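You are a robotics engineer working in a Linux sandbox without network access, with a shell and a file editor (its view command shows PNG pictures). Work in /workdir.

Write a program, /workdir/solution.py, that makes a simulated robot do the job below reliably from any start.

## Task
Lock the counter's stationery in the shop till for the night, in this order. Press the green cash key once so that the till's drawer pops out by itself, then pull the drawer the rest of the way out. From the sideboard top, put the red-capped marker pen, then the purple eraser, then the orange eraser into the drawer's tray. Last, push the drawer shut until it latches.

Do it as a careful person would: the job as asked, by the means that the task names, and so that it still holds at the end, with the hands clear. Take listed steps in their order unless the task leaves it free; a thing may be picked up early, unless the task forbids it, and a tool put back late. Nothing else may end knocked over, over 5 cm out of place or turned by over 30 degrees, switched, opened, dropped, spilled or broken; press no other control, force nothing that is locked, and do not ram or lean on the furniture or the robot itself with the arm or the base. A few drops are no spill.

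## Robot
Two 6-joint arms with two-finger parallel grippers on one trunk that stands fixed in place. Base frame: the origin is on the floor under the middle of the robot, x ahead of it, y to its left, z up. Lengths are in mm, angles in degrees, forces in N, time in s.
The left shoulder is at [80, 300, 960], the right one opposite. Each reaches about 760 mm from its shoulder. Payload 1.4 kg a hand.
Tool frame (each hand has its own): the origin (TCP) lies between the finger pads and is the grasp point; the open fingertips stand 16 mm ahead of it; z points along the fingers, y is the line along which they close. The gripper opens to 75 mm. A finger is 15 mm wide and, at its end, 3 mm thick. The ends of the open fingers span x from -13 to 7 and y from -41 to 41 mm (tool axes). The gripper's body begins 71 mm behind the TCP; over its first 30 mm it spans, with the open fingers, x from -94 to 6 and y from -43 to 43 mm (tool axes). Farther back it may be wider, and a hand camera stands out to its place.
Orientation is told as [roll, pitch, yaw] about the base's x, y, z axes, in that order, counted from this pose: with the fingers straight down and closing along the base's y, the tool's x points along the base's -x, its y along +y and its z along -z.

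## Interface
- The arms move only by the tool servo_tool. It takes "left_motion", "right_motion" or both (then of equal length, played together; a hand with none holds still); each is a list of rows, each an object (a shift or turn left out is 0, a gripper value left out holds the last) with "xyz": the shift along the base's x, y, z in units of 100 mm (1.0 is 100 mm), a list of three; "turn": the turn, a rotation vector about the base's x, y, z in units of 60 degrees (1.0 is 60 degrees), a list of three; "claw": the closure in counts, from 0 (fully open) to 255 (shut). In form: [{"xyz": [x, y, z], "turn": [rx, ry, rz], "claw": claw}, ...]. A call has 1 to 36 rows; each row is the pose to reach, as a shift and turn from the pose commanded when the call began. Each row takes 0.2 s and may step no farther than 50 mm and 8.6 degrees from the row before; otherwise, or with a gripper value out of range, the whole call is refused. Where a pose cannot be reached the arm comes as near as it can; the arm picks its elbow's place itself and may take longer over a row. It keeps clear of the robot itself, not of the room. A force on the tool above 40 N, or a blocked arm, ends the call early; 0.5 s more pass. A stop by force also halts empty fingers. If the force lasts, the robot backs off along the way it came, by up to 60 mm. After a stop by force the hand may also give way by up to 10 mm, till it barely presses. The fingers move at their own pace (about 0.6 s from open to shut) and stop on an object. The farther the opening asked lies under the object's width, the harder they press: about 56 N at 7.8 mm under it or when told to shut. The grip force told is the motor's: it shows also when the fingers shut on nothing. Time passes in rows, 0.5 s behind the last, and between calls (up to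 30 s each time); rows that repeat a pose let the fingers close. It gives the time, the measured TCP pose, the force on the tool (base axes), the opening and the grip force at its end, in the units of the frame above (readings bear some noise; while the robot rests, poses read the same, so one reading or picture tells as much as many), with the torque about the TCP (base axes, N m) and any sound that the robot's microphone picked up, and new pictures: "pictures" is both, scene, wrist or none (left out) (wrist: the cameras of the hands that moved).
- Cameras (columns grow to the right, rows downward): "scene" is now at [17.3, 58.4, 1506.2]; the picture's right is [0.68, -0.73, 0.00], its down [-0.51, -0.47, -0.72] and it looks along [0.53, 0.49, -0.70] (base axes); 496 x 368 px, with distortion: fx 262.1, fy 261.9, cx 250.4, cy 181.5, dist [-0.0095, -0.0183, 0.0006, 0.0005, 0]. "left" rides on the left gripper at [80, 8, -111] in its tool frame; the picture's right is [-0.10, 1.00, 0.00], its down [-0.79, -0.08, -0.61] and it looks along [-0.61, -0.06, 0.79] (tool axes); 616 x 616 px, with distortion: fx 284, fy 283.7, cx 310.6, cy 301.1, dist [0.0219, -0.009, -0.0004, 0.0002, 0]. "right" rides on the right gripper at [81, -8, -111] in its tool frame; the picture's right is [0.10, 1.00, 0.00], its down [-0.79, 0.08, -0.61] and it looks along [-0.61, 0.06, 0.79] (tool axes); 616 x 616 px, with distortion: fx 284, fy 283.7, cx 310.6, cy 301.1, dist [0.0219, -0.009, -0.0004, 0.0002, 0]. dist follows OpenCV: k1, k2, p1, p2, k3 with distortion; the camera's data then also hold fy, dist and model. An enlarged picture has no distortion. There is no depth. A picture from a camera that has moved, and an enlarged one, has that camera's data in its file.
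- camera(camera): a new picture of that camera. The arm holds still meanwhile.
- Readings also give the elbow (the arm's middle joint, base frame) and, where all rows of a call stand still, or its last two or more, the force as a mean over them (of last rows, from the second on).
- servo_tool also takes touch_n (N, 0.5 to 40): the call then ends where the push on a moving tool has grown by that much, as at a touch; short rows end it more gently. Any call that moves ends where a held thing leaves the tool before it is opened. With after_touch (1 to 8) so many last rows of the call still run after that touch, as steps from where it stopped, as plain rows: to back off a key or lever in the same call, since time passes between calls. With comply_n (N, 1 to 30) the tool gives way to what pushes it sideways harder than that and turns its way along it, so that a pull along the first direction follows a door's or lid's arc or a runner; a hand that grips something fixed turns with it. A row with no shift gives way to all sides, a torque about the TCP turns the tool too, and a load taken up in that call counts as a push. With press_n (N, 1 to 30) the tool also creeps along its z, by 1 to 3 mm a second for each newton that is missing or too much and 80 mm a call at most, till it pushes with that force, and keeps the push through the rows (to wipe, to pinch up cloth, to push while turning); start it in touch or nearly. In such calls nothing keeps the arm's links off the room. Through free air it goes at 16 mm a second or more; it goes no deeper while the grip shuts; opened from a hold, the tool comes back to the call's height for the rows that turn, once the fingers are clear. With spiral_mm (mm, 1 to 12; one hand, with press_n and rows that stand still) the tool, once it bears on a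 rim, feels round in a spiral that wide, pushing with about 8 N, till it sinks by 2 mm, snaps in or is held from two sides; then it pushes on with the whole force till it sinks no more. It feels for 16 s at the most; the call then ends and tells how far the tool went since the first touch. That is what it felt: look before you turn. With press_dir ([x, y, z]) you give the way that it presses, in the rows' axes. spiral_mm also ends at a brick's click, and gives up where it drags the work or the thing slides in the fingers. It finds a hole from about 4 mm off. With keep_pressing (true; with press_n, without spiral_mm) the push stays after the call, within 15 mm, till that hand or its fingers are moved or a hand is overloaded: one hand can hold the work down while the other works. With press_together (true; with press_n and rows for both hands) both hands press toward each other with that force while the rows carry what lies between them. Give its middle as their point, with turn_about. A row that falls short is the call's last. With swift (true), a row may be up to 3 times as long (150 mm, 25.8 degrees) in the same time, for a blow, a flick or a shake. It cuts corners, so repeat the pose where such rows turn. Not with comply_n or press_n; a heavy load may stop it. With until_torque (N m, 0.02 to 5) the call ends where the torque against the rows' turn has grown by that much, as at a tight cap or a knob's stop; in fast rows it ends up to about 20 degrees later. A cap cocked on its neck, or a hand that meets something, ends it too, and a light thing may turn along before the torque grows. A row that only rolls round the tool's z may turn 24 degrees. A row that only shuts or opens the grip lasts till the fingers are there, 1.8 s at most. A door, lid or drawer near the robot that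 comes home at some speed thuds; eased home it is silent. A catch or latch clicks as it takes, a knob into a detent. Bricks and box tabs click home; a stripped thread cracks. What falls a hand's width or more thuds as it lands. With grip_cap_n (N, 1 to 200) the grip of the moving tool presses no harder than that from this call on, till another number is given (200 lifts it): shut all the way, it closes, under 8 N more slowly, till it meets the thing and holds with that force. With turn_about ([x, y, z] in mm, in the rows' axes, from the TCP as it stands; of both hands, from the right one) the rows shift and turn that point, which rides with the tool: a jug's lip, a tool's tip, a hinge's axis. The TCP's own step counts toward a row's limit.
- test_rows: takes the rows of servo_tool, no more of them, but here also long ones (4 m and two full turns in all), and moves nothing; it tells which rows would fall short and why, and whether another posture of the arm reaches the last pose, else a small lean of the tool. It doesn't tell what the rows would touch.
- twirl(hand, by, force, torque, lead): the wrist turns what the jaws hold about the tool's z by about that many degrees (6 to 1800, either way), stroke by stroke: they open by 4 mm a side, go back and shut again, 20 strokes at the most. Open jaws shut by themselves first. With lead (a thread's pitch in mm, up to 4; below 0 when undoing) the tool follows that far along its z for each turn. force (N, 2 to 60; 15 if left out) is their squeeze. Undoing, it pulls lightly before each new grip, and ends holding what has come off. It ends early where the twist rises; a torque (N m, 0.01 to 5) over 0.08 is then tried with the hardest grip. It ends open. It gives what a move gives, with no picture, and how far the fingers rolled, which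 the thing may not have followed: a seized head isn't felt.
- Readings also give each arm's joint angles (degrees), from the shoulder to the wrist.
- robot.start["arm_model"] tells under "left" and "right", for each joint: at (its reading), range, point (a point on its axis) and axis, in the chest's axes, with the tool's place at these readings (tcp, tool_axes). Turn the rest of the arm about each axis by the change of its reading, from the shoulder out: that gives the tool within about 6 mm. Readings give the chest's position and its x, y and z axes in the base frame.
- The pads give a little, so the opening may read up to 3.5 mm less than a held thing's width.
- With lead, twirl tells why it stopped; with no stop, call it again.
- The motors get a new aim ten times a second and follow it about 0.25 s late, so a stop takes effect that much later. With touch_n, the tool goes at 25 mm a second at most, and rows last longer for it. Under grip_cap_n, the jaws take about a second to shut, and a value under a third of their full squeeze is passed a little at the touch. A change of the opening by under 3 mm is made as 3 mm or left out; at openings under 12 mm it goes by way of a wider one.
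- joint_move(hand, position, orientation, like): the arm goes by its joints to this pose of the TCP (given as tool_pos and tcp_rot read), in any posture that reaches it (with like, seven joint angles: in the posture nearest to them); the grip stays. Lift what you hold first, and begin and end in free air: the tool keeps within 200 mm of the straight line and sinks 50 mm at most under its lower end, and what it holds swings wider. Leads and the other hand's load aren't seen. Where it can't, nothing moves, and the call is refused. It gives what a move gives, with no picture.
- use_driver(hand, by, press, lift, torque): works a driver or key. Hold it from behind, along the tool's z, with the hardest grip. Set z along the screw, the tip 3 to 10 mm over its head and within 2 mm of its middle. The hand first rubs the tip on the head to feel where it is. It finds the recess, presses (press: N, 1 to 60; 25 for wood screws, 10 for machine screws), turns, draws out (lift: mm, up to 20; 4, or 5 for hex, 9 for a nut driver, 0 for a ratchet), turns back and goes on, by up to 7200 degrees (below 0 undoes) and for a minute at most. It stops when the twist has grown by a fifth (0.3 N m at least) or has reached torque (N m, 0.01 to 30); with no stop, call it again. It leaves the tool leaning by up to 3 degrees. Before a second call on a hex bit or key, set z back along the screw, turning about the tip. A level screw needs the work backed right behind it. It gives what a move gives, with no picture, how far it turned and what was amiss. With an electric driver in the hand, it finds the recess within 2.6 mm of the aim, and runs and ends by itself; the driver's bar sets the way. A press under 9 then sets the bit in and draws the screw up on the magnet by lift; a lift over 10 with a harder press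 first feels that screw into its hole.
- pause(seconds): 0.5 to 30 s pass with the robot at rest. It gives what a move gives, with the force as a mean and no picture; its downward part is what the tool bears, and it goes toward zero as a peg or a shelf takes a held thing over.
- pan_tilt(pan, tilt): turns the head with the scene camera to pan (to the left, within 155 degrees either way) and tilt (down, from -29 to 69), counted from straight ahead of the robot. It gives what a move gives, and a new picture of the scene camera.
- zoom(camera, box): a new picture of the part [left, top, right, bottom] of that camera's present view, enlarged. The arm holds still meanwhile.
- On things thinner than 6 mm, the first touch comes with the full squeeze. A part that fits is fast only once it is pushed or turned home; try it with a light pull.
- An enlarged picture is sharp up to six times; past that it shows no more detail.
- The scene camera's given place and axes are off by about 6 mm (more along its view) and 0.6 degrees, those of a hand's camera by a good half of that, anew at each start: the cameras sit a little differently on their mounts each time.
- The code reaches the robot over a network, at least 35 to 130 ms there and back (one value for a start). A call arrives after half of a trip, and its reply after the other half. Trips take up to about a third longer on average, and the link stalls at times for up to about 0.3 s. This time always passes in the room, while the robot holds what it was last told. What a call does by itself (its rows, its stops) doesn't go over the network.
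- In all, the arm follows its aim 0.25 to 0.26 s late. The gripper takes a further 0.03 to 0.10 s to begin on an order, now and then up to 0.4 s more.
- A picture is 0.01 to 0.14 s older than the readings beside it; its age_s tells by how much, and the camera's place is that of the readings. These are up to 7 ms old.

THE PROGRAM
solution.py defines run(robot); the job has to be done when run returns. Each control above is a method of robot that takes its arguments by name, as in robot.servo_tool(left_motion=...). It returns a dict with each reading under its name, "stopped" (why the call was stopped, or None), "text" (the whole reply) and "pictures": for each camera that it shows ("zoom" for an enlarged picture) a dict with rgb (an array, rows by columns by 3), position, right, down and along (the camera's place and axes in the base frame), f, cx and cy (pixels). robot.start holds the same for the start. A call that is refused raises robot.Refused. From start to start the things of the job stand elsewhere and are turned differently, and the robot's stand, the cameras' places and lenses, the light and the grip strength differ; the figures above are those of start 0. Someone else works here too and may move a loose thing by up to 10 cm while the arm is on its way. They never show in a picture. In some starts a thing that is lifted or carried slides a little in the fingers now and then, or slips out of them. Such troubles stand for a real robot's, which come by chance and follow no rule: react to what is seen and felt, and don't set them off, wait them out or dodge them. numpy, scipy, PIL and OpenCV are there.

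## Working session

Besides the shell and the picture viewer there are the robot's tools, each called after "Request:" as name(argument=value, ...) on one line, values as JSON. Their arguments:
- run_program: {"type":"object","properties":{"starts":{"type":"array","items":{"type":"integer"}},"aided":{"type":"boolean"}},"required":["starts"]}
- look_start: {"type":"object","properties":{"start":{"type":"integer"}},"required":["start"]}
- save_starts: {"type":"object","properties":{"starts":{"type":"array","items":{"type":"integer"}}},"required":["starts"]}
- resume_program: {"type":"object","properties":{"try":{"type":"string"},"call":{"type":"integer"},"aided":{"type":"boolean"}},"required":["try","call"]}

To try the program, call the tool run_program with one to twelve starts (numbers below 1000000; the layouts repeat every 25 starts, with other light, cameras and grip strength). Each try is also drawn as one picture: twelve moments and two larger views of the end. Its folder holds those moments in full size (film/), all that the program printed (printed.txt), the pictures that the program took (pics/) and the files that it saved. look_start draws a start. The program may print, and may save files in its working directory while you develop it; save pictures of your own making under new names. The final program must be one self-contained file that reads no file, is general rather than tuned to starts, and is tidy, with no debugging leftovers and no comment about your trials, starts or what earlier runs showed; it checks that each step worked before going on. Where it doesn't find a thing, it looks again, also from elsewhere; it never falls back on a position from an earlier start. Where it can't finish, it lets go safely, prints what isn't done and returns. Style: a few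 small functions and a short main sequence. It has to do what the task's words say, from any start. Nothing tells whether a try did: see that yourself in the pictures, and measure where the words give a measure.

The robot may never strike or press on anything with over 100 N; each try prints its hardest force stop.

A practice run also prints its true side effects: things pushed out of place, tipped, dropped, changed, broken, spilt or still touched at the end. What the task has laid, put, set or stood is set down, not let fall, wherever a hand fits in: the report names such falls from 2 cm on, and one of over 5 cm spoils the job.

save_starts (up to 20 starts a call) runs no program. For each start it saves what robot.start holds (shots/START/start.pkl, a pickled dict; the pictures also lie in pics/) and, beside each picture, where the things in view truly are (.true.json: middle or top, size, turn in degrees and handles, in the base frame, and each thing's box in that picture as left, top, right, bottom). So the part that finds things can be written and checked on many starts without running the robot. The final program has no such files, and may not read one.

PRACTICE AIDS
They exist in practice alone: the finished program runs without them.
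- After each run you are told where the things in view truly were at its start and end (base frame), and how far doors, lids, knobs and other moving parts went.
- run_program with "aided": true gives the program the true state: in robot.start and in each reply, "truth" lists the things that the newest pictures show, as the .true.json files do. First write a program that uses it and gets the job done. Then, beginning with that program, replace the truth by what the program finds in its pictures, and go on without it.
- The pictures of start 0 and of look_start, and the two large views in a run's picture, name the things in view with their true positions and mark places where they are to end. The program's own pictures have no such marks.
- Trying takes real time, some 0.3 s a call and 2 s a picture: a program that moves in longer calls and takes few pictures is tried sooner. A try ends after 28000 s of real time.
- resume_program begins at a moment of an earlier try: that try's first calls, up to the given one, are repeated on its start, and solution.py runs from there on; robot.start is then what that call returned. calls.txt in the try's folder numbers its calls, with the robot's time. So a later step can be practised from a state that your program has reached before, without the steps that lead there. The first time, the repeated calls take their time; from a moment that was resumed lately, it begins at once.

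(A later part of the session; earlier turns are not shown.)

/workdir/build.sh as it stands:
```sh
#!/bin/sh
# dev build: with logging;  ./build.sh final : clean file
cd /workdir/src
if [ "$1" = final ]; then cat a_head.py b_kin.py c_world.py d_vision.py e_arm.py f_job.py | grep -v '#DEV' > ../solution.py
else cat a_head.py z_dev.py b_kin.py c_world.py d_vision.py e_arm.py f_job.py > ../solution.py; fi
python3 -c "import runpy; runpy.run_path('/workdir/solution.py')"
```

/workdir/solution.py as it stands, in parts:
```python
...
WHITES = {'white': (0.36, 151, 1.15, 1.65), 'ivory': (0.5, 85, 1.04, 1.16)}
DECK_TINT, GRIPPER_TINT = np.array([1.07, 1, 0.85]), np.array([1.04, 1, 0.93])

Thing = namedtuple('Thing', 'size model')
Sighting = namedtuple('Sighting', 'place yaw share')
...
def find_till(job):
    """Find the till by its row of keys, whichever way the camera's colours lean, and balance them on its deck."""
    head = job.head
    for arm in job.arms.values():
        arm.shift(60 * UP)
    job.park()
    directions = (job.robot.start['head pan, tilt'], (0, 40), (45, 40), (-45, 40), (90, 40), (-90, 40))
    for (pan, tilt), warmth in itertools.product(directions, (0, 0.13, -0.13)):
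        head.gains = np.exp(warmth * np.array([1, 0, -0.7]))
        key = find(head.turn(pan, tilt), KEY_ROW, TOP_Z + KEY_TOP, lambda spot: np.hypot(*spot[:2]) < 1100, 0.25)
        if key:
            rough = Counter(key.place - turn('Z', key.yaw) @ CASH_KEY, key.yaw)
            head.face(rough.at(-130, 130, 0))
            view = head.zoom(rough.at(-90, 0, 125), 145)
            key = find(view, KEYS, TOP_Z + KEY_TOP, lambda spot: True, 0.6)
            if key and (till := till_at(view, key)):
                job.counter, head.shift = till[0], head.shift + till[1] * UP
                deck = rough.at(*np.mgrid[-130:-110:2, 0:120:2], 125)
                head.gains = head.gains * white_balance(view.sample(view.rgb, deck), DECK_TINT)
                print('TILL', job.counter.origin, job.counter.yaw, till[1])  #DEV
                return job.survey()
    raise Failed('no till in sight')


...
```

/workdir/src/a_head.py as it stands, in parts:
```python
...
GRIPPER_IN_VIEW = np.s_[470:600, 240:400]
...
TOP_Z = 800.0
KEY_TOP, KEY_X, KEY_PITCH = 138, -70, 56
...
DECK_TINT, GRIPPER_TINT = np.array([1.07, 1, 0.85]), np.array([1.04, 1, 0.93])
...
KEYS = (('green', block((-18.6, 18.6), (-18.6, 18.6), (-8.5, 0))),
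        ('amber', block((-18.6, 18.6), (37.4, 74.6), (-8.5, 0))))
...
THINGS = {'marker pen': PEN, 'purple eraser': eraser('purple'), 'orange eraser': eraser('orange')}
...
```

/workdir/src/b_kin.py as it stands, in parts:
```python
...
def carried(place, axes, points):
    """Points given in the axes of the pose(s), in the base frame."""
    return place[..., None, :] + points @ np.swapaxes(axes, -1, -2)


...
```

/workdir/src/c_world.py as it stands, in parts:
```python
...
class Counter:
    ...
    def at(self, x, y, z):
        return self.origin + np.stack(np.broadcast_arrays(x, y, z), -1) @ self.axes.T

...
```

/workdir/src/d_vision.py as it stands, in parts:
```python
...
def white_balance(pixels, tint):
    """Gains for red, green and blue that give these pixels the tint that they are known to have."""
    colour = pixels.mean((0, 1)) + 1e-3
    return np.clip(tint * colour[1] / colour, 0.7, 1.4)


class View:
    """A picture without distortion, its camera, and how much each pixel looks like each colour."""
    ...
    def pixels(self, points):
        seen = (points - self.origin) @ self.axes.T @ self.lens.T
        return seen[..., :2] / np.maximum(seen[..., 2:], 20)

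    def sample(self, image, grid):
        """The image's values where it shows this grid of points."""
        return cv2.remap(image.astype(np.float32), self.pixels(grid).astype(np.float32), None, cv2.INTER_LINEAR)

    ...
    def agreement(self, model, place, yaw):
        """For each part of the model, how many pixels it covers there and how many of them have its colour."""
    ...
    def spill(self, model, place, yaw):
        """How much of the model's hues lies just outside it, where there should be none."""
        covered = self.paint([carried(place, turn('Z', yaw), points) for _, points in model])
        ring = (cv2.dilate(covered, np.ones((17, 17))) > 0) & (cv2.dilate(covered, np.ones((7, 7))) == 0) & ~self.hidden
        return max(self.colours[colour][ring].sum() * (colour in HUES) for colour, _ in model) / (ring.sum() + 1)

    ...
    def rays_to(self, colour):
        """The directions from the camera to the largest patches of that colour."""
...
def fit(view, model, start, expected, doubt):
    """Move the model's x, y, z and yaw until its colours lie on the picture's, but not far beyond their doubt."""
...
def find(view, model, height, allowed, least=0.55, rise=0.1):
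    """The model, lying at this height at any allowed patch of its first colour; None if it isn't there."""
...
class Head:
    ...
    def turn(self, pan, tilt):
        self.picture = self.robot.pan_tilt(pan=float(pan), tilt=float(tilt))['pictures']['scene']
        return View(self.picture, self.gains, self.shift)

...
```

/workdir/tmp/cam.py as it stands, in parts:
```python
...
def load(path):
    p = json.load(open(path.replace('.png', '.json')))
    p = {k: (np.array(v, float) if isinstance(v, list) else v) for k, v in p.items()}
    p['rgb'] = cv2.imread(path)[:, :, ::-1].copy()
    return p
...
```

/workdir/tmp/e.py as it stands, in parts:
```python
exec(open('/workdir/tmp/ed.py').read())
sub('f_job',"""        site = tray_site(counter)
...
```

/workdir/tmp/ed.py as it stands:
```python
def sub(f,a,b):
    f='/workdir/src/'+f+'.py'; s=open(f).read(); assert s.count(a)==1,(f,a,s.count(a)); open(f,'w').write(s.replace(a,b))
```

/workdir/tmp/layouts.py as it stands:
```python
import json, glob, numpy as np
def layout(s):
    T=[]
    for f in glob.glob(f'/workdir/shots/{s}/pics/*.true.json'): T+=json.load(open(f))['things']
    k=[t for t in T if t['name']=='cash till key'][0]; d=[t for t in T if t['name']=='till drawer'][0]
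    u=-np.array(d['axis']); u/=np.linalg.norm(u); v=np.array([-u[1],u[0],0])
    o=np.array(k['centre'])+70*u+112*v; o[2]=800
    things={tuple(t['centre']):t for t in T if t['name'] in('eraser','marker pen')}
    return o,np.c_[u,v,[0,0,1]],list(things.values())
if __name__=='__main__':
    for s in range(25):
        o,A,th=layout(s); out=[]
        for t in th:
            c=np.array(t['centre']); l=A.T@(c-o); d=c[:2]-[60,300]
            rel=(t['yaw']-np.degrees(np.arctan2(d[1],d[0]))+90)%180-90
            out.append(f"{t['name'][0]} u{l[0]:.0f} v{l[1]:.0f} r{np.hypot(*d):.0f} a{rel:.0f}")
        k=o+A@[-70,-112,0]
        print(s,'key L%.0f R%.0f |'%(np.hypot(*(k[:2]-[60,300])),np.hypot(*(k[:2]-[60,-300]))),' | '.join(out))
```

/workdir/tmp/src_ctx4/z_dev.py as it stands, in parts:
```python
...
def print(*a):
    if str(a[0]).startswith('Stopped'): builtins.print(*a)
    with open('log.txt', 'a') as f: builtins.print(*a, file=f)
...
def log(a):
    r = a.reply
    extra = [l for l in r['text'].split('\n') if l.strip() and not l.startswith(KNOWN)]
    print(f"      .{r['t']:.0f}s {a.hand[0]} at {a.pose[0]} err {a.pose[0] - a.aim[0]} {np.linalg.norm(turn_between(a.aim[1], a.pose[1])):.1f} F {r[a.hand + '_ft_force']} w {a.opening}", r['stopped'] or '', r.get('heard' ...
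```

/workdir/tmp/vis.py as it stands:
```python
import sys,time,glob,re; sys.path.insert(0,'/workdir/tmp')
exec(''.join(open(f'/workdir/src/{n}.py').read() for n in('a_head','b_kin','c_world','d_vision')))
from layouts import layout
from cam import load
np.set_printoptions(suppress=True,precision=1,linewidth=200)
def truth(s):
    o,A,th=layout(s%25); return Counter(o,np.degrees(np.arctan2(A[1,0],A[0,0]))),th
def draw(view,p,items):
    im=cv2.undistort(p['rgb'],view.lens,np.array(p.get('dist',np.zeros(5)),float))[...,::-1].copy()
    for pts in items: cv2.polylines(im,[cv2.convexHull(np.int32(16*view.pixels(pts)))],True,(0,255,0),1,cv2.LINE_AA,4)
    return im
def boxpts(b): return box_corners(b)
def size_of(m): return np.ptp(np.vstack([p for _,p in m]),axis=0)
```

View /workdir/tmp/g.png

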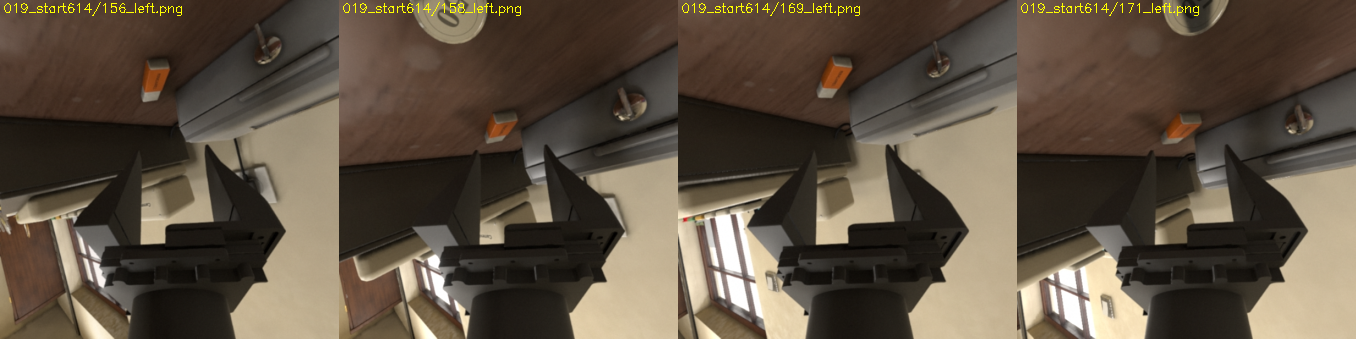

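```bash
cd /workdir && cat > tmp/t614.py <<'E'
exec(open('/workdir/tmp/vis.py').read())
import pickle
P='runs/019_start614/pics/'
G=white_balance(load(P+'000_left.png')['rgb'][GRIPPER_IN_VIEW],GRIPPER_TINT)
L=open('runs/019_start614/log.txt').read()
m=re.findall(r'seen orange eraser \[(.*?)\] (\S+) \S+ base \[(.*?)\]',L)[-3]; print(m)
place=np.array(m[2].split(),float); yaw=float(m[1])
model=THINGS['orange eraser'].model
ims=[]
for f,e in (('156',[0,0,0]),('158',[7.8,-1.6,21.4]),('171',[6.4,-2.4,21.6])):
    p=load(P+f+'_left.png'); v=View(p,G); pl=place+e
    lead=pl+turn('Z',yaw)@model[0][1].mean(0)-v.origin
    for ray in v.rays_to('orange'):
        sh=ray*np.linalg.norm(lead)-lead
        if np.linalg.norm(sh)<60:
            s=fit(v,model,np.r_[pl+sh,yaw],np.r_[pl,yaw],np.array([6,6,6,4.]))
            print(f,sh,s.place-place,s.yaw,s.share,v.agreement(model,s.place,s.yaw),v.spill(model,s.place,s.yaw), v.origin)
    im=draw(v,p,[carried(s.place,turn('Z',s.yaw),q) for _,q in model])
    c=v.pixels(s.place).astype(int); 
    ims.append(np.vstack([cv2.resize(im[c[1]-60:c[1]+60,c[0]-70:c[0]+70],None,fx=3,fy=3),cv2.resize(np.uint8(255*np.dstack([v.colours['white'],v.colours['white'],v.colours['orange']]))[c[1]-60:c[1]+60,c[0]-70:c[0]+70],None,fx=3,fy=3)]))
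cv2.imwrite('tmp/g.png',np.hstack(ims))
E
python3 tmp/t614.py
```

```text
('-28.1 284.8   6. ', '-59', '753.4 163.6 806. ')
156 [11.6 -5.7 20.2] [ 9.3 -3.1 19.6] -61.610679950947926 0.785723382046965 [[1617.   520.   629. ]
 [1548.3  446.1  186.8]] 1.628039656659907e-06 [615.8 287.  928.6]
158 [ 2.3 -5.1 17.4] [10.2 -3.7 37.3] -61.894155738025916 0.6482152021884628 [[1147.   311.   808. ]
 [1030.8  222.2  222.4]] 0.0 [640.9 281.3 884.5]
171 [ 6.5 -4.3 25.2] [13.8 -2.8 45.6] -60.31430596648111 0.6553681115312147 [[1290.   368.   752. ]
 [1199.6  181.4  205.1]] 4.960945001386646e-05 [625.6 259.7 889.8]
```

View /workdir/tmp/g.png

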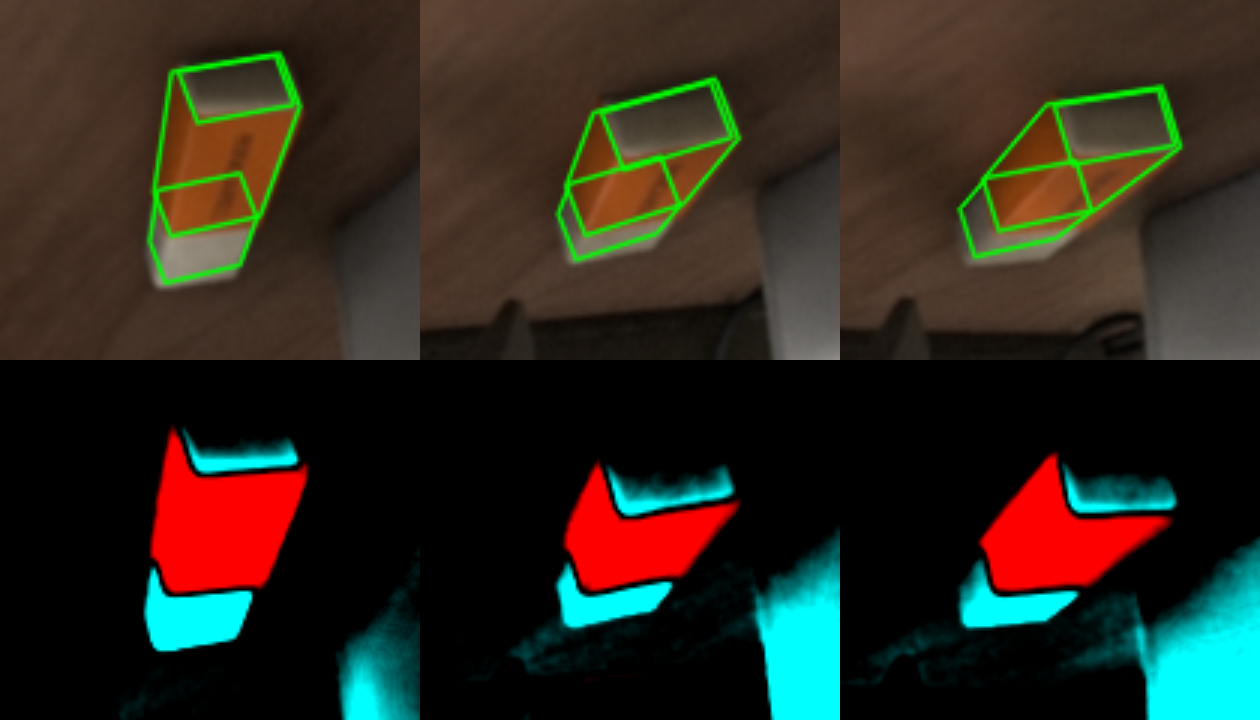

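```bash
cd /workdir && cat > tmp/casts.py <<'E'
exec(open('/workdir/tmp/vis.py').read())
out=[]
for r in sorted(glob.glob('runs/01[2-9]_*')+glob.glob('runs/02*')):
    Z=sorted(glob.glob(f'{r}/pics/*_zoom.png'))
    if len(Z)<3: continue
    T,th=truth(int(r.split('start')[1]))
    v=View(load(Z[0])); 
    px=v.sample(v.rgb,T.at(*np.mgrid[-130:-110:2,0:120:2],125))
    G=white_balance(px,DECK_TINT); k=find(v,KEYS,TOP_Z+KEY_TOP,lambda p:True,0.3)
    out.append((np.log(G[0]),np.log(G[2]),px[...,1].mean(),k.share if k else 0,int(r.split('start')[1])))
o=np.array(out); np.set_printoptions(precision=3)
warm=(o[:,0]-o[:,1])/2; green=(o[:,0]+o[:,1])/2
print(len(o),'warm',np.percentile(warm,[0,5,50,95,100]),'green',np.percentile(green,[0,5,50,95,100]),'val',np.percentile(o[:,2],[0,50,100]))
print(o[np.argsort(o[:,3])[:8]]); print(o[np.argsort(-green)[:5]])
E
python3 tmp/casts.py
```

```text
57 warm [-0.121 -0.026  0.005  0.035  0.087] green [-0.036 -0.016  0.004  0.014  0.029] val [0.56  0.685 0.819]
[[  0.117  -0.058   0.74    0.78    9.   ]
 [ -0.156   0.085   0.638   0.837 353.   ]
 [ -0.157   0.085   0.639   0.839 353.   ]
 [  0.037  -0.009   0.668   0.867 372.   ]
 [  0.009   0.003   0.699   0.875 301.   ]
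 [  0.029   0.011   0.56    0.88  339.   ]
 [  0.013  -0.021   0.581   0.881 306.   ]
 [ -0.001  -0.001   0.685   0.884 623.   ]]
[[  0.117  -0.058   0.74    0.78    9.   ]
 [  0.029   0.011   0.56    0.88  339.   ]
 [  0.041  -0.011   0.672   0.964 316.   ]
 [  0.037  -0.009   0.668   0.867 372.   ]
 [  0.039  -0.012   0.705   0.961 604.   ]]
```

```bash
cd /workdir && cat > tmp/e1.py <<'E'
exec(open('/workdir/tmp/ed.py').read())
sub('f_job',"""    for (pan, tilt), warmth in itertools.product(directions, (0, 0.13, -0.13)):
        head.gains = np.exp(warmth * np.array([1, 0, -0.7]))
""","""    for (pan, tilt), head.gains in itertools.product(directions, TRIAL_GAINS):
""".replace("(pan, tilt), head.gains in itertools.product(directions, TRIAL_GAINS):\n","(pan, tilt), gains in itertools.product(directions, TRIAL_GAINS):\n        head.gains = gains\n"))
sub('a_head',"DECK_TINT, GRIPPER_TINT = np.array([1.07, 1, 0.85]), np.array([1.04, 1, 0.93])\n","DECK_TINT, GRIPPER_TINT = np.array([1.07, 1, 0.85]), np.array([1.04, 1, 0.93])\nTRIAL_GAINS = np.array([(1, 1, 1), (1.14, 1, 0.91), (0.88, 1, 1.1), (1.08, 1, 1.08)])\n")
E
python3 tmp/e1.py && ./build.sh && grep -n "TRIAL_GAINS" -A2 solution.py
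```

```text
51:TRIAL_GAINS = np.array([(1, 1, 1), (1.14, 1, 0.91), (0.88, 1, 1.1), (1.08, 1, 1.08)])
52-
53-Thing = namedtuple('Thing', 'size model')
--
908:    for (pan, tilt), gains in itertools.product(directions, TRIAL_GAINS):
909-        head.gains = gains
910-        key = find(head.turn(pan, tilt), KEY_ROW, TOP_Z + KEY_TOP, lambda spot: np.hypot(*spot[:2]) < 1100, 0.25)
```

Request:
run_program(starts=[700,701,702,705,706,707,708,709,710,711,713,716])

```text
start 700: the program ran to its end; ended at 270 s after 182 calls; force stops 0; side effects: none; picture: runs/022_start700/film.png
truly, at the start (base frame, mm): cash till key middle [666.0, 267.0, 934.0], slid to -0.0 (shut 0.0, open 4.0); till drawer middle [598.0, 357.0, 832.0], slid to 0.0 (shut 0.0, open 150.0); marker pen middle [272.0, 577.0, 809.0], turned -80.0 degrees; till coin tray top [556.0, 316.0, 816.0], turned -45.0 degrees; eraser middle [476.0, 540.0, 806.0], turned -100.0 degrees; twenty pence till key middle [508.0, 426.0, 934.0], slid to -0.0 (shut 0.0, open 4.0); fifty pence till key middle [547.0, 386.0, 934.0], slid to -0.0 (shut 0.0, open 4.0); one pound fifty till key middle [587.0, 346.0, 934.0], slid to -0.0 (shut 0.0, open 4.0); clear till key middle [626.0, 307.0, 934.0], slid to -0.0 (shut 0.0, open 4.0); shop till middle [636.0, 396.0, 902.0], turned -45.0 degrees
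truly, at the end (base frame, mm): cash till key middle [666.0, 267.0, 934.0], slid to -0.0 (shut 0.0, open 4.0); till drawer middle [598.0, 357.0, 832.0], slid to -0.0 (shut 0.0, open 150.0); till coin tray top [557.0, 316.0, 816.0], turned -45.0 degrees; eraser middle [524.0, 365.0, 822.0], turned 136.0 degrees
truly, parts that move: cash till key slides from 0 (shut) to 4 (open) mm: -0 at the start, -0 to 4 on the way, -0 at the end; till drawer slides from 0 (shut) to 150 (open) mm: 0 at the start, 0 to 150 on the way, -0 at the end; twenty pence till key slides from 0 (shut) to 4 (open) mm: -0 at the start, -0 to -0 on the way, -0 at the end; fifty pence till key slides from 0 (shut) to 4 (open) mm: -0 at the start, -0 to -0 on the way, -0 at the end; one pound fifty till key slides from 0 (shut) to 4 (open) mm: -0 at the start, -0 to -0 on the way, -0 at the end; clear till key slides from 0 (shut) to 4 (open) mm: -0 at the start, -0 to -0 on the way, -0 at the end; cash box lid turns from 0 (shut) to 105 (open) degrees: -0 at the start, -0 to -0 on the way, -0 at the end; cash box key turns from 0 (shut) to 90 (open) degrees: 0 at the start, 0 to 0 on the way, 0 at the end

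start 701: the program ran to its end; ended at 305 s after 200 calls; force stops 0; side effects: none; picture: runs/022_start701/film.png
truly, at the start (base frame, mm): cash till key middle [737.0, 197.0, 934.0], slid to -0.0 (shut 0.0, open 4.0); till drawer middle [669.0, 287.0, 832.0], slid to 0.0 (shut 0.0, open 150.0); marker pen middle [470.0, 463.0, 809.0], turned 137.0 degrees; till coin tray top [627.0, 245.0, 816.0], turned -45.0 degrees; eraser middle [421.0, 371.0, 806.0], turned 174.0 degrees; eraser middle [556.0, 482.0, 806.0], turned -166.0 degrees; twenty pence till key middle [578.0, 355.0, 934.0], slid to -0.0 (shut 0.0, open 4.0); coin middle [368.0, 495.0, 801.0], turned -45.0 degrees; fifty pence till key middle [618.0, 315.0, 934.0], slid to -0.0 (shut 0.0, open 4.0); one pound fifty till key middle [658.0, 276.0, 934.0], slid to -0.0 (shut 0.0, open 4.0); clear till key middle [697.0, 236.0, 934.0], slid to -0.0 (shut 0.0, open 4.0); shop till middle [707.0, 325.0, 902.0], turned -45.0 degrees; cash box lid middle [500.0, 670.0, 876.0], turned to -0.0 degrees (shut 0.0, open 105.0); cash box middle [502.0, 672.0, 826.0], turned -45.0 degrees; top sideboard drawer middle [334.0, 631.0, 630.0], slid to 0.0 (shut 0.0, open 308.0)
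truly, at the end (base frame, mm): cash till key middle [737.0, 197.0, 934.0], slid to -0.0 (shut 0.0, open 4.0); till drawer middle [669.0, 287.0, 832.0], slid to -0.0 (shut 0.0, open 150.0); marker pen middle [586.0, 266.0, 824.0], turned 130.0 degrees; till coin tray top [627.0, 245.0, 816.0], turned -45.0 degrees; eraser middle [633.0, 262.0, 822.0], turned 131.0 degrees
truly, parts that move: cash till key slides from 0 (shut) to 4 (open) mm: -0 at the start, -0 to 3.4 on the way, -0 at the end; till drawer slides from 0 (shut) to 150 (open) mm: 0 at the start, 0 to 150 on the way, -0 at the end; twenty pence till key slides from 0 (shut) to 4 (open) mm: -0 at the start, -0 to -0 on the way, -0 at the end; fifty pence till key slides from 0 (shut) to 4 (open) mm: -0 at the start, -0 to -0 on the way, -0 at the end; one pound fifty till key slides from 0 (shut) to 4 (open) mm: -0 at the start, -0 to -0 on the way, -0 at the end; clear till key slides from 0 (shut) to 4 (open) mm: -0 at the start, -0 to -0 on the way, -0 at the end; cash box lid turns from 0 (shut) to 105 (open) degrees: -0 at the start, -0 to -0 on the way, -0 at the end; top sideboard drawer slides from 0 (shut) to 308 (open) mm: 0 at the start, 0 to 0 on the way, 0 at the end

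start 702: the program ran to its end; ended at 336 s after 195 calls; force stops 0; side effects: none; picture: runs/022_start702/film.png
truly, at the start (base frame, mm): cash till key middle [660.0, -282.0, 934.0], slid to -0.0 (shut 0.0, open 4.0); till drawer middle [676.0, -170.0, 832.0], slid to 0.0 (shut 0.0, open 150.0); marker pen middle [624.0, 222.0, 809.0], turned -12.0 degrees; eraser middle [565.0, 44.0, 806.0], turned 152.0 degrees; eraser middle [674.0, 34.0, 806.0], turned 160.0 degrees; coin middle [610.0, 190.0, 801.0], turned -90.0 degrees; clear till key middle [660.0, -226.0, 934.0], slid to -0.0 (shut 0.0, open 4.0); one pound fifty till key middle [660.0, -170.0, 934.0], slid to -0.0 (shut 0.0, open 4.0); fifty pence till key middle [660.0, -114.0, 934.0], slid to -0.0 (shut 0.0, open 4.0); cash box key middle [739.0, 219.0, 836.0], turned to 0.0 degrees (shut 0.0, open 90.0); twenty pence till key middle [660.0, -58.0, 934.0], slid to -0.0 (shut 0.0, open 4.0); top sideboard drawer middle [682.0, 310.0, 630.0], slid to 0.0 (shut 0.0, open 308.0); shop till middle [730.0, -170.0, 902.0], turned -90.0 degrees; bag of carded red buttons middle [570.0, -675.0, 765.0], turned -86.0 degrees; cash box lid middle [828.0, 220.0, 876.0], turned to -0.0 degrees (shut 0.0, open 105.0); floral cotton square middle [722.0, 587.0, 801.0], its own corners [[572.0, 742.0, 801.0], [568.0, 460.0, 803.0], [854.0, 444.0, 801.0], [860.0, 727.0, 803.0]], 100% lying open
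truly, at the end (base frame, mm): cash till key middle [660.0, -282.0, 934.0], slid to -0.0 (shut 0.0, open 4.0); till drawer middle [676.0, -170.0, 832.0], slid to -0.0 (shut 0.0, open 150.0); till coin tray top [617.0, -170.0, 816.0], turned -90.0 degrees; eraser middle [639.0, -127.0, 822.0], turned 93.0 degrees
truly, parts that move: cash till key slides from 0 (shut) to 4 (open) mm: -0 at the start, -0 to 4 on the way, -0 at the end; till drawer slides from 0 (shut) to 150 (open) mm: 0 at the start, 0 to 150 on the way, -0 at the end; clear till key slides from 0 (shut) to 4 (open) mm: -0 at the start, -0 to -0 on the way, -0 at the end; one pound fifty till key slides from 0 (shut) to 4 (open) mm: -0 at the start, -0 to -0 on the way, -0 at the end; fifty pence till key slides from 0 (shut) to 4 (open) mm: -0 at the start, -0 to -0 on the way, -0 at the end; cash box key turns from 0 (shut) to 90 (open) degrees: 0 at the start, 0 to 0 on the way, 0 at the end; twenty pence till key slides from 0 (shut) to 4 (open) mm: -0 at the start, -0 to -0 on the way, -0 at the end; top sideboard drawer slides from 0 (shut) to 308 (open) mm: 0 at the start, 0 to 0 on the way, 0 at the end

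start 705: the program ran to its end; ended at 450 s after 274 calls; force stops 0; side effects: none; picture: runs/022_start705/film.png
truly, at the start (base frame, mm): cash till key middle [710.0, -232.0, 934.0], slid to -0.0 (shut 0.0, open 4.0); till drawer middle [726.0, -120.0, 832.0], slid to 0.0 (shut 0.0, open 150.0); marker pen middle [687.0, 274.0, 810.0], turned 37.0 degrees; eraser middle [629.0, 85.0, 806.0], turned 164.0 degrees; eraser middle [734.0, 160.0, 806.0], turned 3.0 degrees; clear till key middle [710.0, -176.0, 934.0], slid to -0.0 (shut 0.0, open 4.0); one pound fifty till key middle [710.0, -120.0, 934.0], slid to -0.0 (shut 0.0, open 4.0); fifty pence till key middle [710.0, -64.0, 934.0], slid to -0.0 (shut 0.0, open 4.0); cash box key middle [789.0, 269.0, 836.0], turned to 0.0 degrees (shut 0.0, open 90.0); bag of carded red buttons middle [620.0, -625.0, 765.0], turned -86.0 degrees; top sideboard drawer middle [732.0, 360.0, 630.0], slid to 0.0 (shut 0.0, open 308.0); twenty pence till key middle [710.0, -8.0, 934.0], slid to -0.0 (shut 0.0, open 4.0)
truly, at the end (base frame, mm): cash till key middle [710.0, -232.0, 934.0], slid to -0.0 (shut 0.0, open 4.0); till drawer middle [726.0, -120.0, 832.0], slid to -0.0 (shut 0.0, open 150.0); marker pen middle [668.0, -65.0, 824.0], turned -95.0 degrees; eraser middle [673.0, -207.0, 822.0], turned -29.0 degrees
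truly, parts that move: cash till key slides from 0 (shut) to 4 (open) mm: -0 at the start, -0 to 4 on the way, -0 at the end; till drawer slides from 0 (shut) to 150 (open) mm: 0 at the start, 0 to 150 on the way, -0 at the end; clear till key slides from 0 (shut) to 4 (open) mm: -0 at the start, -0 to -0 on the way, -0 at the end; one pound fifty till key slides from 0 (shut) to 4 (open) mm: -0 at the start, -0 to -0 on the way, -0 at the end; fifty pence till key slides from 0 (shut) to 4 (open) mm: -0 at the start, -0 to -0 on the way, -0 at the end; cash box key turns from 0 (shut) to 90 (open) degrees: 0 at the start, 0 to 0 on the way, 0 at the end; top sideboard drawer slides from 0 (shut) to 308 (open) mm: 0 at the start, 0 to 0 on the way, 0 at the end; twenty pence till key slides from 0 (shut) to 4 (open) mm: -0 at the start, -0 to -0 on the way, -0 at the end

start 706: the program ran to its end; ended at 298 s after 183 calls; force stops 0; side effects: none; picture: runs/022_start706/film.png
truly, at the start (base frame, mm): cash till key middle [737.0, 126.0, 934.0], slid to -0.0 (shut 0.0, open 4.0); till drawer middle [669.0, 216.0, 832.0], slid to 0.0 (shut 0.0, open 150.0); marker pen middle [415.0, 443.0, 809.0], turned 134.0 degrees; eraser middle [456.0, 305.0, 806.0], turned -74.0 degrees; coin middle [368.0, 424.0, 801.0], turned -45.0 degrees; twenty pence till key middle [578.0, 284.0, 934.0], slid to -0.0 (shut 0.0, open 4.0); fifty pence till key middle [618.0, 245.0, 934.0], slid to -0.0 (shut 0.0, open 4.0); one pound fifty till key middle [658.0, 205.0, 934.0], slid to -0.0 (shut 0.0, open 4.0); cash box lid middle [500.0, 599.0, 876.0], turned to -0.0 degrees (shut 0.0, open 105.0); cash box middle [502.0, 601.0, 826.0], turned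 -45.0 degrees; clear till key middle [697.0, 165.0, 934.0], slid to -0.0 (shut 0.0, open 4.0); shop till middle [707.0, 255.0, 902.0], turned -45.0 degrees; top sideboard drawer middle [334.0, 560.0, 630.0], slid to 0.0 (shut 0.0, open 308.0); shop till plug middle [670.0, 600.0, 1000.0], turned -45.0 degrees; shop till cord middle [781.0, 456.0, 818.0]
truly, at the end (base frame, mm): cash till key middle [737.0, 126.0, 934.0], slid to -0.0 (shut 0.0, open 4.0); till drawer middle [669.0, 216.0, 832.0], slid to -0.0 (shut 0.0, open 150.0); marker pen middle [586.0, 196.0, 825.0], turned 123.0 degrees; eraser middle [638.0, 199.0, 822.0], turned -50.0 degrees
truly, parts that move: cash till key slides from 0 (shut) to 4 (open) mm: -0 at the start, -0 to 4 on the way, -0 at the end; till drawer slides from 0 (shut) to 150 (open) mm: 0 at the start, 0 to 150 on the way, -0 at the end; twenty pence till key slides from 0 (shut) to 4 (open) mm: -0 at the start, -0 to -0 on the way, -0 at the end; fifty pence till key slides from 0 (shut) to 4 (open) mm: -0 at the start, -0 to -0 on the way, -0 at the end; one pound fifty till key slides from 0 (shut) to 4 (open) mm: -0 at the start, -0 to -0 on the way, -0 at the end; cash box lid turns from 0 (shut) to 105 (open) degrees: -0 at the start, -0 to -0 on the way, -0 at the end; clear till key slides from 0 (shut) to 4 (open) mm: -0 at the start, -0 to -0 on the way, -0 at the end; top sideboard drawer slides from 0 (shut) to 308 (open) mm: 0 at the start, 0 to 0 on the way, 0 at the end

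start 707: the program ran to its end; ended at 364 s after 216 calls; force stops 0; side effects: none; picture: runs/022_start707/film.png
truly, at the start (base frame, mm): cash till key middle [610.0, -232.0, 934.0], slid to -0.0 (shut 0.0, open 4.0); till drawer middle [626.0, -120.0, 832.0], slid to 0.0 (shut 0.0, open 150.0); marker pen middle [520.0, 256.0, 810.0], turned 124.0 degrees; eraser middle [659.0, 170.0, 806.0], turned -109.0 degrees; eraser middle [630.0, 72.0, 806.0], turned -176.0 degrees; coin middle [560.0, 240.0, 801.0], turned -90.0 degrees; clear till key middle [610.0, -176.0, 934.0], slid to -0.0 (shut 0.0, open 4.0); one pound fifty till key middle [610.0, -120.0, 934.0], slid to -0.0 (shut 0.0, open 4.0); fifty pence till key middle [610.0, -64.0, 934.0], slid to -0.0 (shut 0.0, open 4.0); top sideboard drawer middle [632.0, 360.0, 630.0], slid to 0.0 (shut 0.0, open 308.0); bag of carded red buttons middle [520.0, -625.0, 765.0], turned -86.0 degrees; twenty pence till key middle [610.0, -8.0, 934.0], slid to -0.0 (shut 0.0, open 4.0); shop till middle [680.0, -120.0, 902.0], turned -90.0 degrees; cash box lid middle [778.0, 270.0, 876.0], turned to -0.0 degrees (shut 0.0, open 105.0); cash box middle [780.0, 270.0, 826.0], turned -90.0 degrees; floral cotton square middle [672.0, 637.0, 801.0], its own corners [[522.0, 792.0, 801.0], [518.0, 510.0, 803.0], [804.0, 494.0, 801.0], [810.0, 777.0, 803.0]], 100% lying open
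truly, at the end (base frame, mm): cash till key middle [611.0, -235.0, 934.0], slid to -0.0 (shut 0.0, open 4.0); till drawer middle [626.0, -123.0, 832.0], slid to -0.0 (shut 0.0, open 150.0); marker pen middle [540.0, -70.0, 826.0], turned 84.0 degrees; eraser middle [584.0, -73.0, 822.0], turned 91.0 degrees
truly, parts that move: cash till key slides from 0 (shut) to 4 (open) mm: -0 at the start, -0 to 4 on the way, -0 at the end; till drawer slides from 0 (shut) to 150 (open) mm: 0 at the start, 0 to 150 on the way, -0 at the end; clear till key slides from 0 (shut) to 4 (open) mm: -0 at the start, -0 to -0 on the way, -0 at the end; one pound fifty till key slides from 0 (shut) to 4 (open) mm: -0 at the start, -0 to -0 on the way, -0 at the end; fifty pence till key slides from 0 (shut) to 4 (open) mm: -0 at the start, -0 to -0 on the way, -0 at the end; top sideboard drawer slides from 0 (shut) to 308 (open) mm: 0 at the start, 0 to 0 on the way, 0 at the end; twenty pence till key slides from 0 (shut) to 4 (open) mm: -0 at the start, -0 to -0 on the way, -0 at the end; cash box lid turns from 0 (shut) to 105 (open) degrees: -0 at the start, -0 to -0 on the way, -0 at the end

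start 708: the program ran to its end; ended at 362 s after 216 calls; force stops 0; side effects: none; picture: runs/022_start708/film.png
truly, at the start (base frame, mm): cash till key middle [610.0, -432.0, 934.0], slid to -0.0 (shut 0.0, open 4.0); till drawer middle [626.0, -320.0, 832.0], slid to 0.0 (shut 0.0, open 150.0); marker pen middle [586.0, 81.0, 808.0], turned -24.0 degrees; eraser middle [508.0, -56.0, 806.0], turned -83.0 degrees; eraser middle [686.0, -110.0, 806.0], turned -161.0 degrees; coin middle [560.0, 40.0, 801.0], turned -90.0 degrees; floral cotton square middle [672.0, 437.0, 801.0], its own corners [[522.0, 592.0, 801.0], [518.0, 310.0, 803.0], [804.0, 294.0, 801.0], [810.0, 577.0, 803.0]], 100% lying open; bag of carded red buttons middle [520.0, -825.0, 765.0], turned -86.0 degrees; top sideboard drawer middle [632.0, 160.0, 630.0], slid to 0.0 (shut 0.0, open 308.0); cash box key middle [689.0, 69.0, 836.0], turned to 0.0 degrees (shut 0.0, open 90.0); bag of carded blue buttons middle [455.0, -925.0, 765.0], turned -95.0 degrees; cash box lid middle [778.0, 70.0, 876.0], turned to -0.0 degrees (shut 0.0, open 105.0)
truly, at the end (base frame, mm): cash till key middle [610.0, -432.0, 934.0], slid to -0.0 (shut 0.0, open 4.0); till drawer middle [626.0, -320.0, 832.0], slid to -0.0 (shut 0.0, open 150.0); marker pen middle [572.0, -265.0, 826.0], turned 97.0 degrees; eraser middle [576.0, -369.0, 822.0], turned -90.0 degrees; eraser middle [558.0, -424.0, 822.0], turned 173.0 degrees
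truly, parts that move: cash till key slides from 0 (shut) to 4 (open) mm: -0 at the start, -0 to 4 on the way, -0 at the end; till drawer slides from 0 (shut) to 150 (open) mm: 0 at the start, 0 to 150 on the way, -0 at the end; top sideboard drawer slides from 0 (shut) to 308 (open) mm: 0 at the start, 0 to 0 on the way, 0 at the end; cash box key turns from 0 (shut) to 90 (open) degrees: 0 at the start, 0 to 0 on the way, 0 at the end; cash box lid turns from 0 (shut) to 105 (open) degrees: -0 at the start, -0 to -0 on the way, -0 at the end; clear till key slides from 0 (shut) to 4 (open) mm: -0 at the start, -0 to -0 on the way, -0 at the end; one pound fifty till key slides from 0 (shut) to 4 (open) mm: -0 at the start, -0 to -0 on the way, -0 at the end; fifty pence till key slides from 0 (shut) to 4 (open) mm: -0 at the start, -0 to -0 on the way, -0 at the end

start 709: the program ran to its end; ended at 322 s after 179 calls; force stops 0; side effects: none; picture: runs/022_start709/film.png
truly, at the start (base frame, mm): cash till key middle [660.0, -282.0, 934.0], slid to -0.0 (shut 0.0, open 4.0); till drawer middle [676.0, -170.0, 832.0], slid to 0.0 (shut 0.0, open 150.0); marker pen middle [597.0, 139.0, 809.0], turned 167.0 degrees; till coin tray top [617.0, -170.0, 816.0], turned -90.0 degrees; eraser middle [698.0, 137.0, 806.0], turned 108.0 degrees; eraser middle [635.0, 68.0, 806.0], turned 123.0 degrees; coin middle [610.0, 190.0, 801.0], turned -90.0 degrees; clear till key middle [660.0, -226.0, 934.0], slid to -0.0 (shut 0.0, open 4.0); one pound fifty till key middle [660.0, -170.0, 934.0], slid to -0.0 (shut 0.0, open 4.0); fifty pence till key middle [660.0, -114.0, 934.0], slid to -0.0 (shut 0.0, open 4.0); twenty pence till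 key middle [660.0, -58.0, 934.0], slid to -0.0 (shut 0.0, open 4.0); top sideboard drawer middle [682.0, 310.0, 630.0], slid to 0.0 (shut 0.0, open 308.0); shop till middle [730.0, -170.0, 902.0], turned -90.0 degrees; bag of carded red buttons middle [570.0, -675.0, 765.0], turned -86.0 degrees; cash box lid middle [828.0, 220.0, 876.0], turned to -0.0 degrees (shut 0.0, open 105.0); floral cotton square middle [722.0, 587.0, 801.0], its own corners [[572.0, 742.0, 801.0], [568.0, 460.0, 803.0], [854.0, 444.0, 801.0], [860.0, 727.0, 803.0]], 100% lying open
truly, at the end (base frame, mm): cash till key middle [660.0, -282.0, 934.0], slid to -0.0 (shut 0.0, open 4.0); till drawer middle [676.0, -170.0, 832.0], slid to -0.0 (shut 0.0, open 150.0); marker pen middle [608.0, -108.0, 825.0], turned 92.0 degrees; till coin tray top [617.0, -170.0, 816.0], turned -90.0 degrees; eraser middle [623.0, -101.0, 827.0], turned 89.0 degrees
truly, parts that move: cash till key slides from 0 (shut) to 4 (open) mm: -0 at the start, -0 to 4 on the way, -0 at the end; till drawer slides from 0 (shut) to 150 (open) mm: 0 at the start, 0 to 150 on the way, -0 at the end; clear till key slides from 0 (shut) to 4 (open) mm: -0 at the start, -0 to -0 on the way, -0 at the end; one pound fifty till key slides from 0 (shut) to 4 (open) mm: -0 at the start, -0 to -0 on the way, -0 at the end; fifty pence till key slides from 0 (shut) to 4 (open) mm: -0 at the start, -0 to -0 on the way, -0 at the end; twenty pence till key slides from 0 (shut) to 4 (open) mm: -0 at the start, -0 to -0 on the way, -0 at the end; top sideboard drawer slides from 0 (shut) to 308 (open) mm: 0 at the start, 0 to 0 on the way, 0 at the end; cash box lid turns from 0 (shut) to 105 (open) degrees: -0 at the start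, -0 to -0 on the way, -0 at the end

start 710: the program ran to its end; ended at 273 s after 185 calls; force stops 0; side effects: none; picture: runs/022_start710/film.png
truly, at the start (base frame, mm): cash till key middle [666.0, 197.0, 934.0], slid to -0.0 (shut 0.0, open 4.0); till drawer middle [598.0, 287.0, 832.0], slid to 0.0 (shut 0.0, open 150.0); marker pen middle [316.0, 438.0, 809.0], turned -51.0 degrees; eraser middle [369.0, 537.0, 806.0], turned -89.0 degrees; eraser middle [433.0, 466.0, 806.0], turned 57.0 degrees; coin middle [297.0, 495.0, 801.0], turned -45.0 degrees; fifty pence till key middle [547.0, 315.0, 934.0], slid to -0.0 (shut 0.0, open 4.0); one pound fifty till key middle [587.0, 276.0, 934.0], slid to -0.0 (shut 0.0, open 4.0); clear till key middle [626.0, 236.0, 934.0], slid to -0.0 (shut 0.0, open 4.0); shop till middle [636.0, 325.0, 902.0], turned -45.0 degrees; cash box lid middle [430.0, 670.0, 876.0], turned to -0.0 degrees (shut 0.0, open 105.0); cash box middle [431.0, 672.0, 826.0], turned -45.0 degrees; top sideboard drawer middle [263.0, 631.0, 630.0], slid to 0.0 (shut 0.0, open 308.0)
truly, at the end (base frame, mm): cash till key middle [666.0, 197.0, 934.0], slid to -0.0 (shut 0.0, open 4.0); till drawer middle [598.0, 287.0, 832.0], slid to -0.0 (shut 0.0, open 150.0); eraser middle [499.0, 318.0, 822.0], turned -31.0 degrees; floral cotton square middle [95.0, 855.0, 801.0], its own corners [[-120.0, 859.0, 801.0], [76.0, 656.0, 803.0], [290.0, 848.0, 801.0], [94.0, 1051.0, 803.0]], 100% lying open
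truly, parts that move: cash till key slides from 0 (shut) to 4 (open) mm: -0 at the start, -0 to 4 on the way, -0 at the end; till drawer slides from 0 (shut) to 150 (open) mm: 0 at the start, 0 to 150 on the way, -0 at the end; fifty pence till key slides from 0 (shut) to 4 (open) mm: -0 at the start, -0 to -0 on the way, -0 at the end; one pound fifty till key slides from 0 (shut) to 4 (open) mm: -0 at the start, -0 to -0 on the way, -0 at the end; clear till key slides from 0 (shut) to 4 (open) mm: -0 at the start, -0 to -0 on the way, -0 at the end; cash box lid turns from 0 (shut) to 105 (open) degrees: -0 at the start, -0 to -0 on the way, -0 at the end; top sideboard drawer slides from 0 (shut) to 308 (open) mm: 0 at the start, 0 to 0 on the way, 0 at the end; cash box key turns from 0 (shut) to 90 (open) degrees: 0 at the start, 0 to 0 on the way, 0 at the end

start 711: the program ran to its end; ended at 295 s after 184 calls; force stops 0; side effects: none; picture: runs/022_start711/film.png
truly, at the start (base frame, mm): cash till key middle [737.0, 126.0, 934.0], slid to -0.0 (shut 0.0, open 4.0); till drawer middle [669.0, 216.0, 832.0], slid to 0.0 (shut 0.0, open 150.0); marker pen middle [389.0, 397.0, 809.0], turned 62.0 degrees; eraser middle [465.0, 369.0, 806.0], turned -76.0 degrees; eraser middle [504.0, 436.0, 806.0], turned -58.0 degrees; coin middle [368.0, 424.0, 801.0], turned -45.0 degrees; twenty pence till key middle [578.0, 284.0, 934.0], slid to -0.0 (shut 0.0, open 4.0); fifty pence till key middle [618.0, 245.0, 934.0], slid to -0.0 (shut 0.0, open 4.0); one pound fifty till key middle [658.0, 205.0, 934.0], slid to -0.0 (shut 0.0, open 4.0); cash box lid middle [500.0, 599.0, 876.0], turned to -0.0 degrees (shut 0.0, open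 105.0); cash box middle [502.0, 601.0, 826.0], turned -45.0 degrees; clear till key middle [697.0, 165.0, 934.0], slid to -0.0 (shut 0.0, open 4.0); shop till middle [707.0, 255.0, 902.0], turned -45.0 degrees; top sideboard drawer middle [334.0, 560.0, 630.0], slid to 0.0 (shut 0.0, open 308.0); shop till plug middle [670.0, 600.0, 1000.0], turned -45.0 degrees; shop till cord middle [781.0, 456.0, 818.0]
truly, at the end (base frame, mm): cash till key middle [737.0, 126.0, 934.0], slid to -0.0 (shut 0.0, open 4.0); till drawer middle [669.0, 216.0, 832.0], slid to -0.0 (shut 0.0, open 150.0); marker pen middle [579.0, 192.0, 825.0], turned -50.0 degrees; eraser middle [619.0, 204.0, 822.0], turned -46.0 degrees; floral cotton square middle [166.0, 785.0, 801.0], its own corners [[-49.0, 788.0, 801.0], [147.0, 585.0, 803.0], [360.0, 777.0, 801.0], [165.0, 980.0, 803.0]], 100% lying open
truly, parts that move: cash till key slides from 0 (shut) to 4 (open) mm: -0 at the start, -0 to 3.9 on the way, -0 at the end; till drawer slides from 0 (shut) to 150 (open) mm: 0 at the start, 0 to 150 on the way, -0 at the end; twenty pence till key slides from 0 (shut) to 4 (open) mm: -0 at the start, -0 to -0 on the way, -0 at the end; fifty pence till key slides from 0 (shut) to 4 (open) mm: -0 at the start, -0 to -0 on the way, -0 at the end; one pound fifty till key slides from 0 (shut) to 4 (open) mm: -0 at the start, -0 to -0 on the way, -0 at the end; cash box lid turns from 0 (shut) to 105 (open) degrees: -0 at the start, -0 to -0 on the way, -0 at the end; clear till key slides from 0 (shut) to 4 (open) mm: -0 at the start, -0 to -0 on the way, -0 at the end; top sideboard drawer slides from 0 (shut) to 308 (open) mm: 0 at the start, 0 to 0 on the way, 0 at the end

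start 713: the program ran to its end; ended at 326 s after 184 calls; force stops 0; side effects: none; picture: runs/022_start713/film.png
truly, at the start (base frame, mm): cash till key middle [610.0, -332.0, 934.0], slid to -0.0 (shut 0.0, open 4.0); till drawer middle [626.0, -220.0, 832.0], slid to 0.0 (shut 0.0, open 150.0); marker pen middle [538.0, 153.0, 809.0], turned -109.0 degrees; eraser middle [530.0, 32.0, 806.0], turned 62.0 degrees; eraser middle [587.0, -1.0, 806.0], turned -108.0 degrees; coin middle [560.0, 140.0, 801.0], turned -90.0 degrees; bag of carded red buttons middle [520.0, -725.0, 765.0], turned -86.0 degrees; bag of carded blue buttons middle [455.0, -825.0, 765.0], turned -95.0 degrees; top sideboard drawer middle [632.0, 260.0, 630.0], slid to 0.0 (shut 0.0, open 308.0); floral cotton square middle [672.0, 537.0, 801.0], its own corners [[522.0, 692.0, 801.0], [518.0, 410.0, 803.0], [804.0, 394.0, 801.0], [810.0, 677.0, 803.0]], 100% lying open; cash box lid middle [778.0, 170.0, 876.0], turned to -0.0 degrees (shut 0.0, open 105.0); cash box middle [780.0, 170.0, 826.0], turned -90.0 degrees; bag of carded green buttons middle [442.0, -965.0, 765.0], turned -76.0 degrees
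truly, at the end (base frame, mm): cash till key middle [610.0, -332.0, 934.0], slid to -0.0 (shut 0.0, open 4.0); till drawer middle [626.0, -220.0, 832.0], slid to -0.0 (shut 0.0, open 150.0); marker pen middle [552.0, -169.0, 825.0], turned 84.0 degrees; eraser middle [591.0, -180.0, 822.0], turned -89.0 degrees
truly, parts that move: cash till key slides from 0 (shut) to 4 (open) mm: -0 at the start, -0 to 4 on the way, -0 at the end; till drawer slides from 0 (shut) to 150 (open) mm: 0 at the start, 0 to 150 on the way, -0 at the end; top sideboard drawer slides from 0 (shut) to 308 (open) mm: 0 at the start, 0 to 0 on the way, 0 at the end; cash box lid turns from 0 (shut) to 105 (open) degrees: -0 at the start, -0 to -0 on the way, -0 at the end; clear till key slides from 0 (shut) to 4 (open) mm: -0 at the start, -0 to -0 on the way, -0 at the end; one pound fifty till key slides from 0 (shut) to 4 (open) mm: -0 at the start, -0 to -0 on the way, -0 at the end; sealer timer dial turns from 0 (shut) to 150 (open) degrees: 0 at the start, 0 to 0 on the way, 0 at the end; fifty pence till key slides from 0 (shut) to 4 (open) mm: -0 at the start, -0 to -0 on the way, -0 at the end

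start 716: the program ran to its end; ended at 355 s after 215 calls; force stops 0; side effects: none; picture: runs/022_start716/film.png
truly, at the start (base frame, mm): cash till key middle [610.0, -232.0, 934.0], slid to -0.0 (shut 0.0, open 4.0); till drawer middle [626.0, -120.0, 832.0], slid to 0.0 (shut 0.0, open 150.0); marker pen middle [538.0, 206.0, 809.0], turned -15.0 degrees; till coin tray top [567.0, -120.0, 816.0], turned -90.0 degrees; eraser middle [533.0, 136.0, 806.0], turned -155.0 degrees; eraser middle [610.0, 99.0, 806.0], turned 104.0 degrees; coin middle [560.0, 240.0, 801.0], turned -90.0 degrees; clear till key middle [610.0, -176.0, 934.0], slid to -0.0 (shut 0.0, open 4.0); one pound fifty till key middle [610.0, -120.0, 934.0], slid to -0.0 (shut 0.0, open 4.0); cash box key middle [689.0, 269.0, 836.0], turned to 0.0 degrees (shut 0.0, open 90.0); fifty pence till key middle [610.0, -64.0, 934.0], slid to -0.0 (shut 0.0, open 4.0); top sideboard drawer middle [632.0, 360.0, 630.0], slid to 0.0 (shut 0.0, open 308.0); bag of carded red buttons middle [520.0, -625.0, 765.0], turned -86.0 degrees; twenty pence till key middle [610.0, -8.0, 934.0], slid to -0.0 (shut 0.0, open 4.0); shop till middle [680.0, -120.0, 902.0], turned -90.0 degrees; cash box lid middle [778.0, 270.0, 876.0], turned to -0.0 degrees (shut 0.0, open 105.0)
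truly, at the end (base frame, mm): cash till key middle [610.0, -232.0, 934.0], slid to -0.0 (shut 0.0, open 4.0); till drawer middle [626.0, -120.0, 832.0], slid to -0.0 (shut 0.0, open 150.0); marker pen middle [544.0, -70.0, 825.0], turned -97.0 degrees; eraser middle [590.0, -115.0, 822.0], turned 89.0 degrees
truly, parts that move: cash till key slides from 0 (shut) to 4 (open) mm: -0 at the start, -0 to 4 on the way, -0 at the end; till drawer slides from 0 (shut) to 150 (open) mm: 0 at the start, 0 to 150 on the way, -0 at the end; clear till key slides from 0 (shut) to 4 (open) mm: -0 at the start, -0 to -0 on the way, -0 at the end; one pound fifty till key slides from 0 (shut) to 4 (open) mm: -0 at the start, -0 to -0 on the way, -0 at the end; cash box key turns from 0 (shut) to 90 (open) degrees: 0 at the start, 0 to 0 on the way, 0 at the end; fifty pence till key slides from 0 (shut) to 4 (open) mm: -0 at the start, -0 to -0 on the way, -0 at the end; top sideboard drawer slides from 0 (shut) to 308 (open) mm: 0 at the start, 0 to 0 on the way, 0 at the end; twenty pence till key slides from 0 (shut) to 4 (open) mm: -0 at the start, -0 to -0 on the way, -0 at the end
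```

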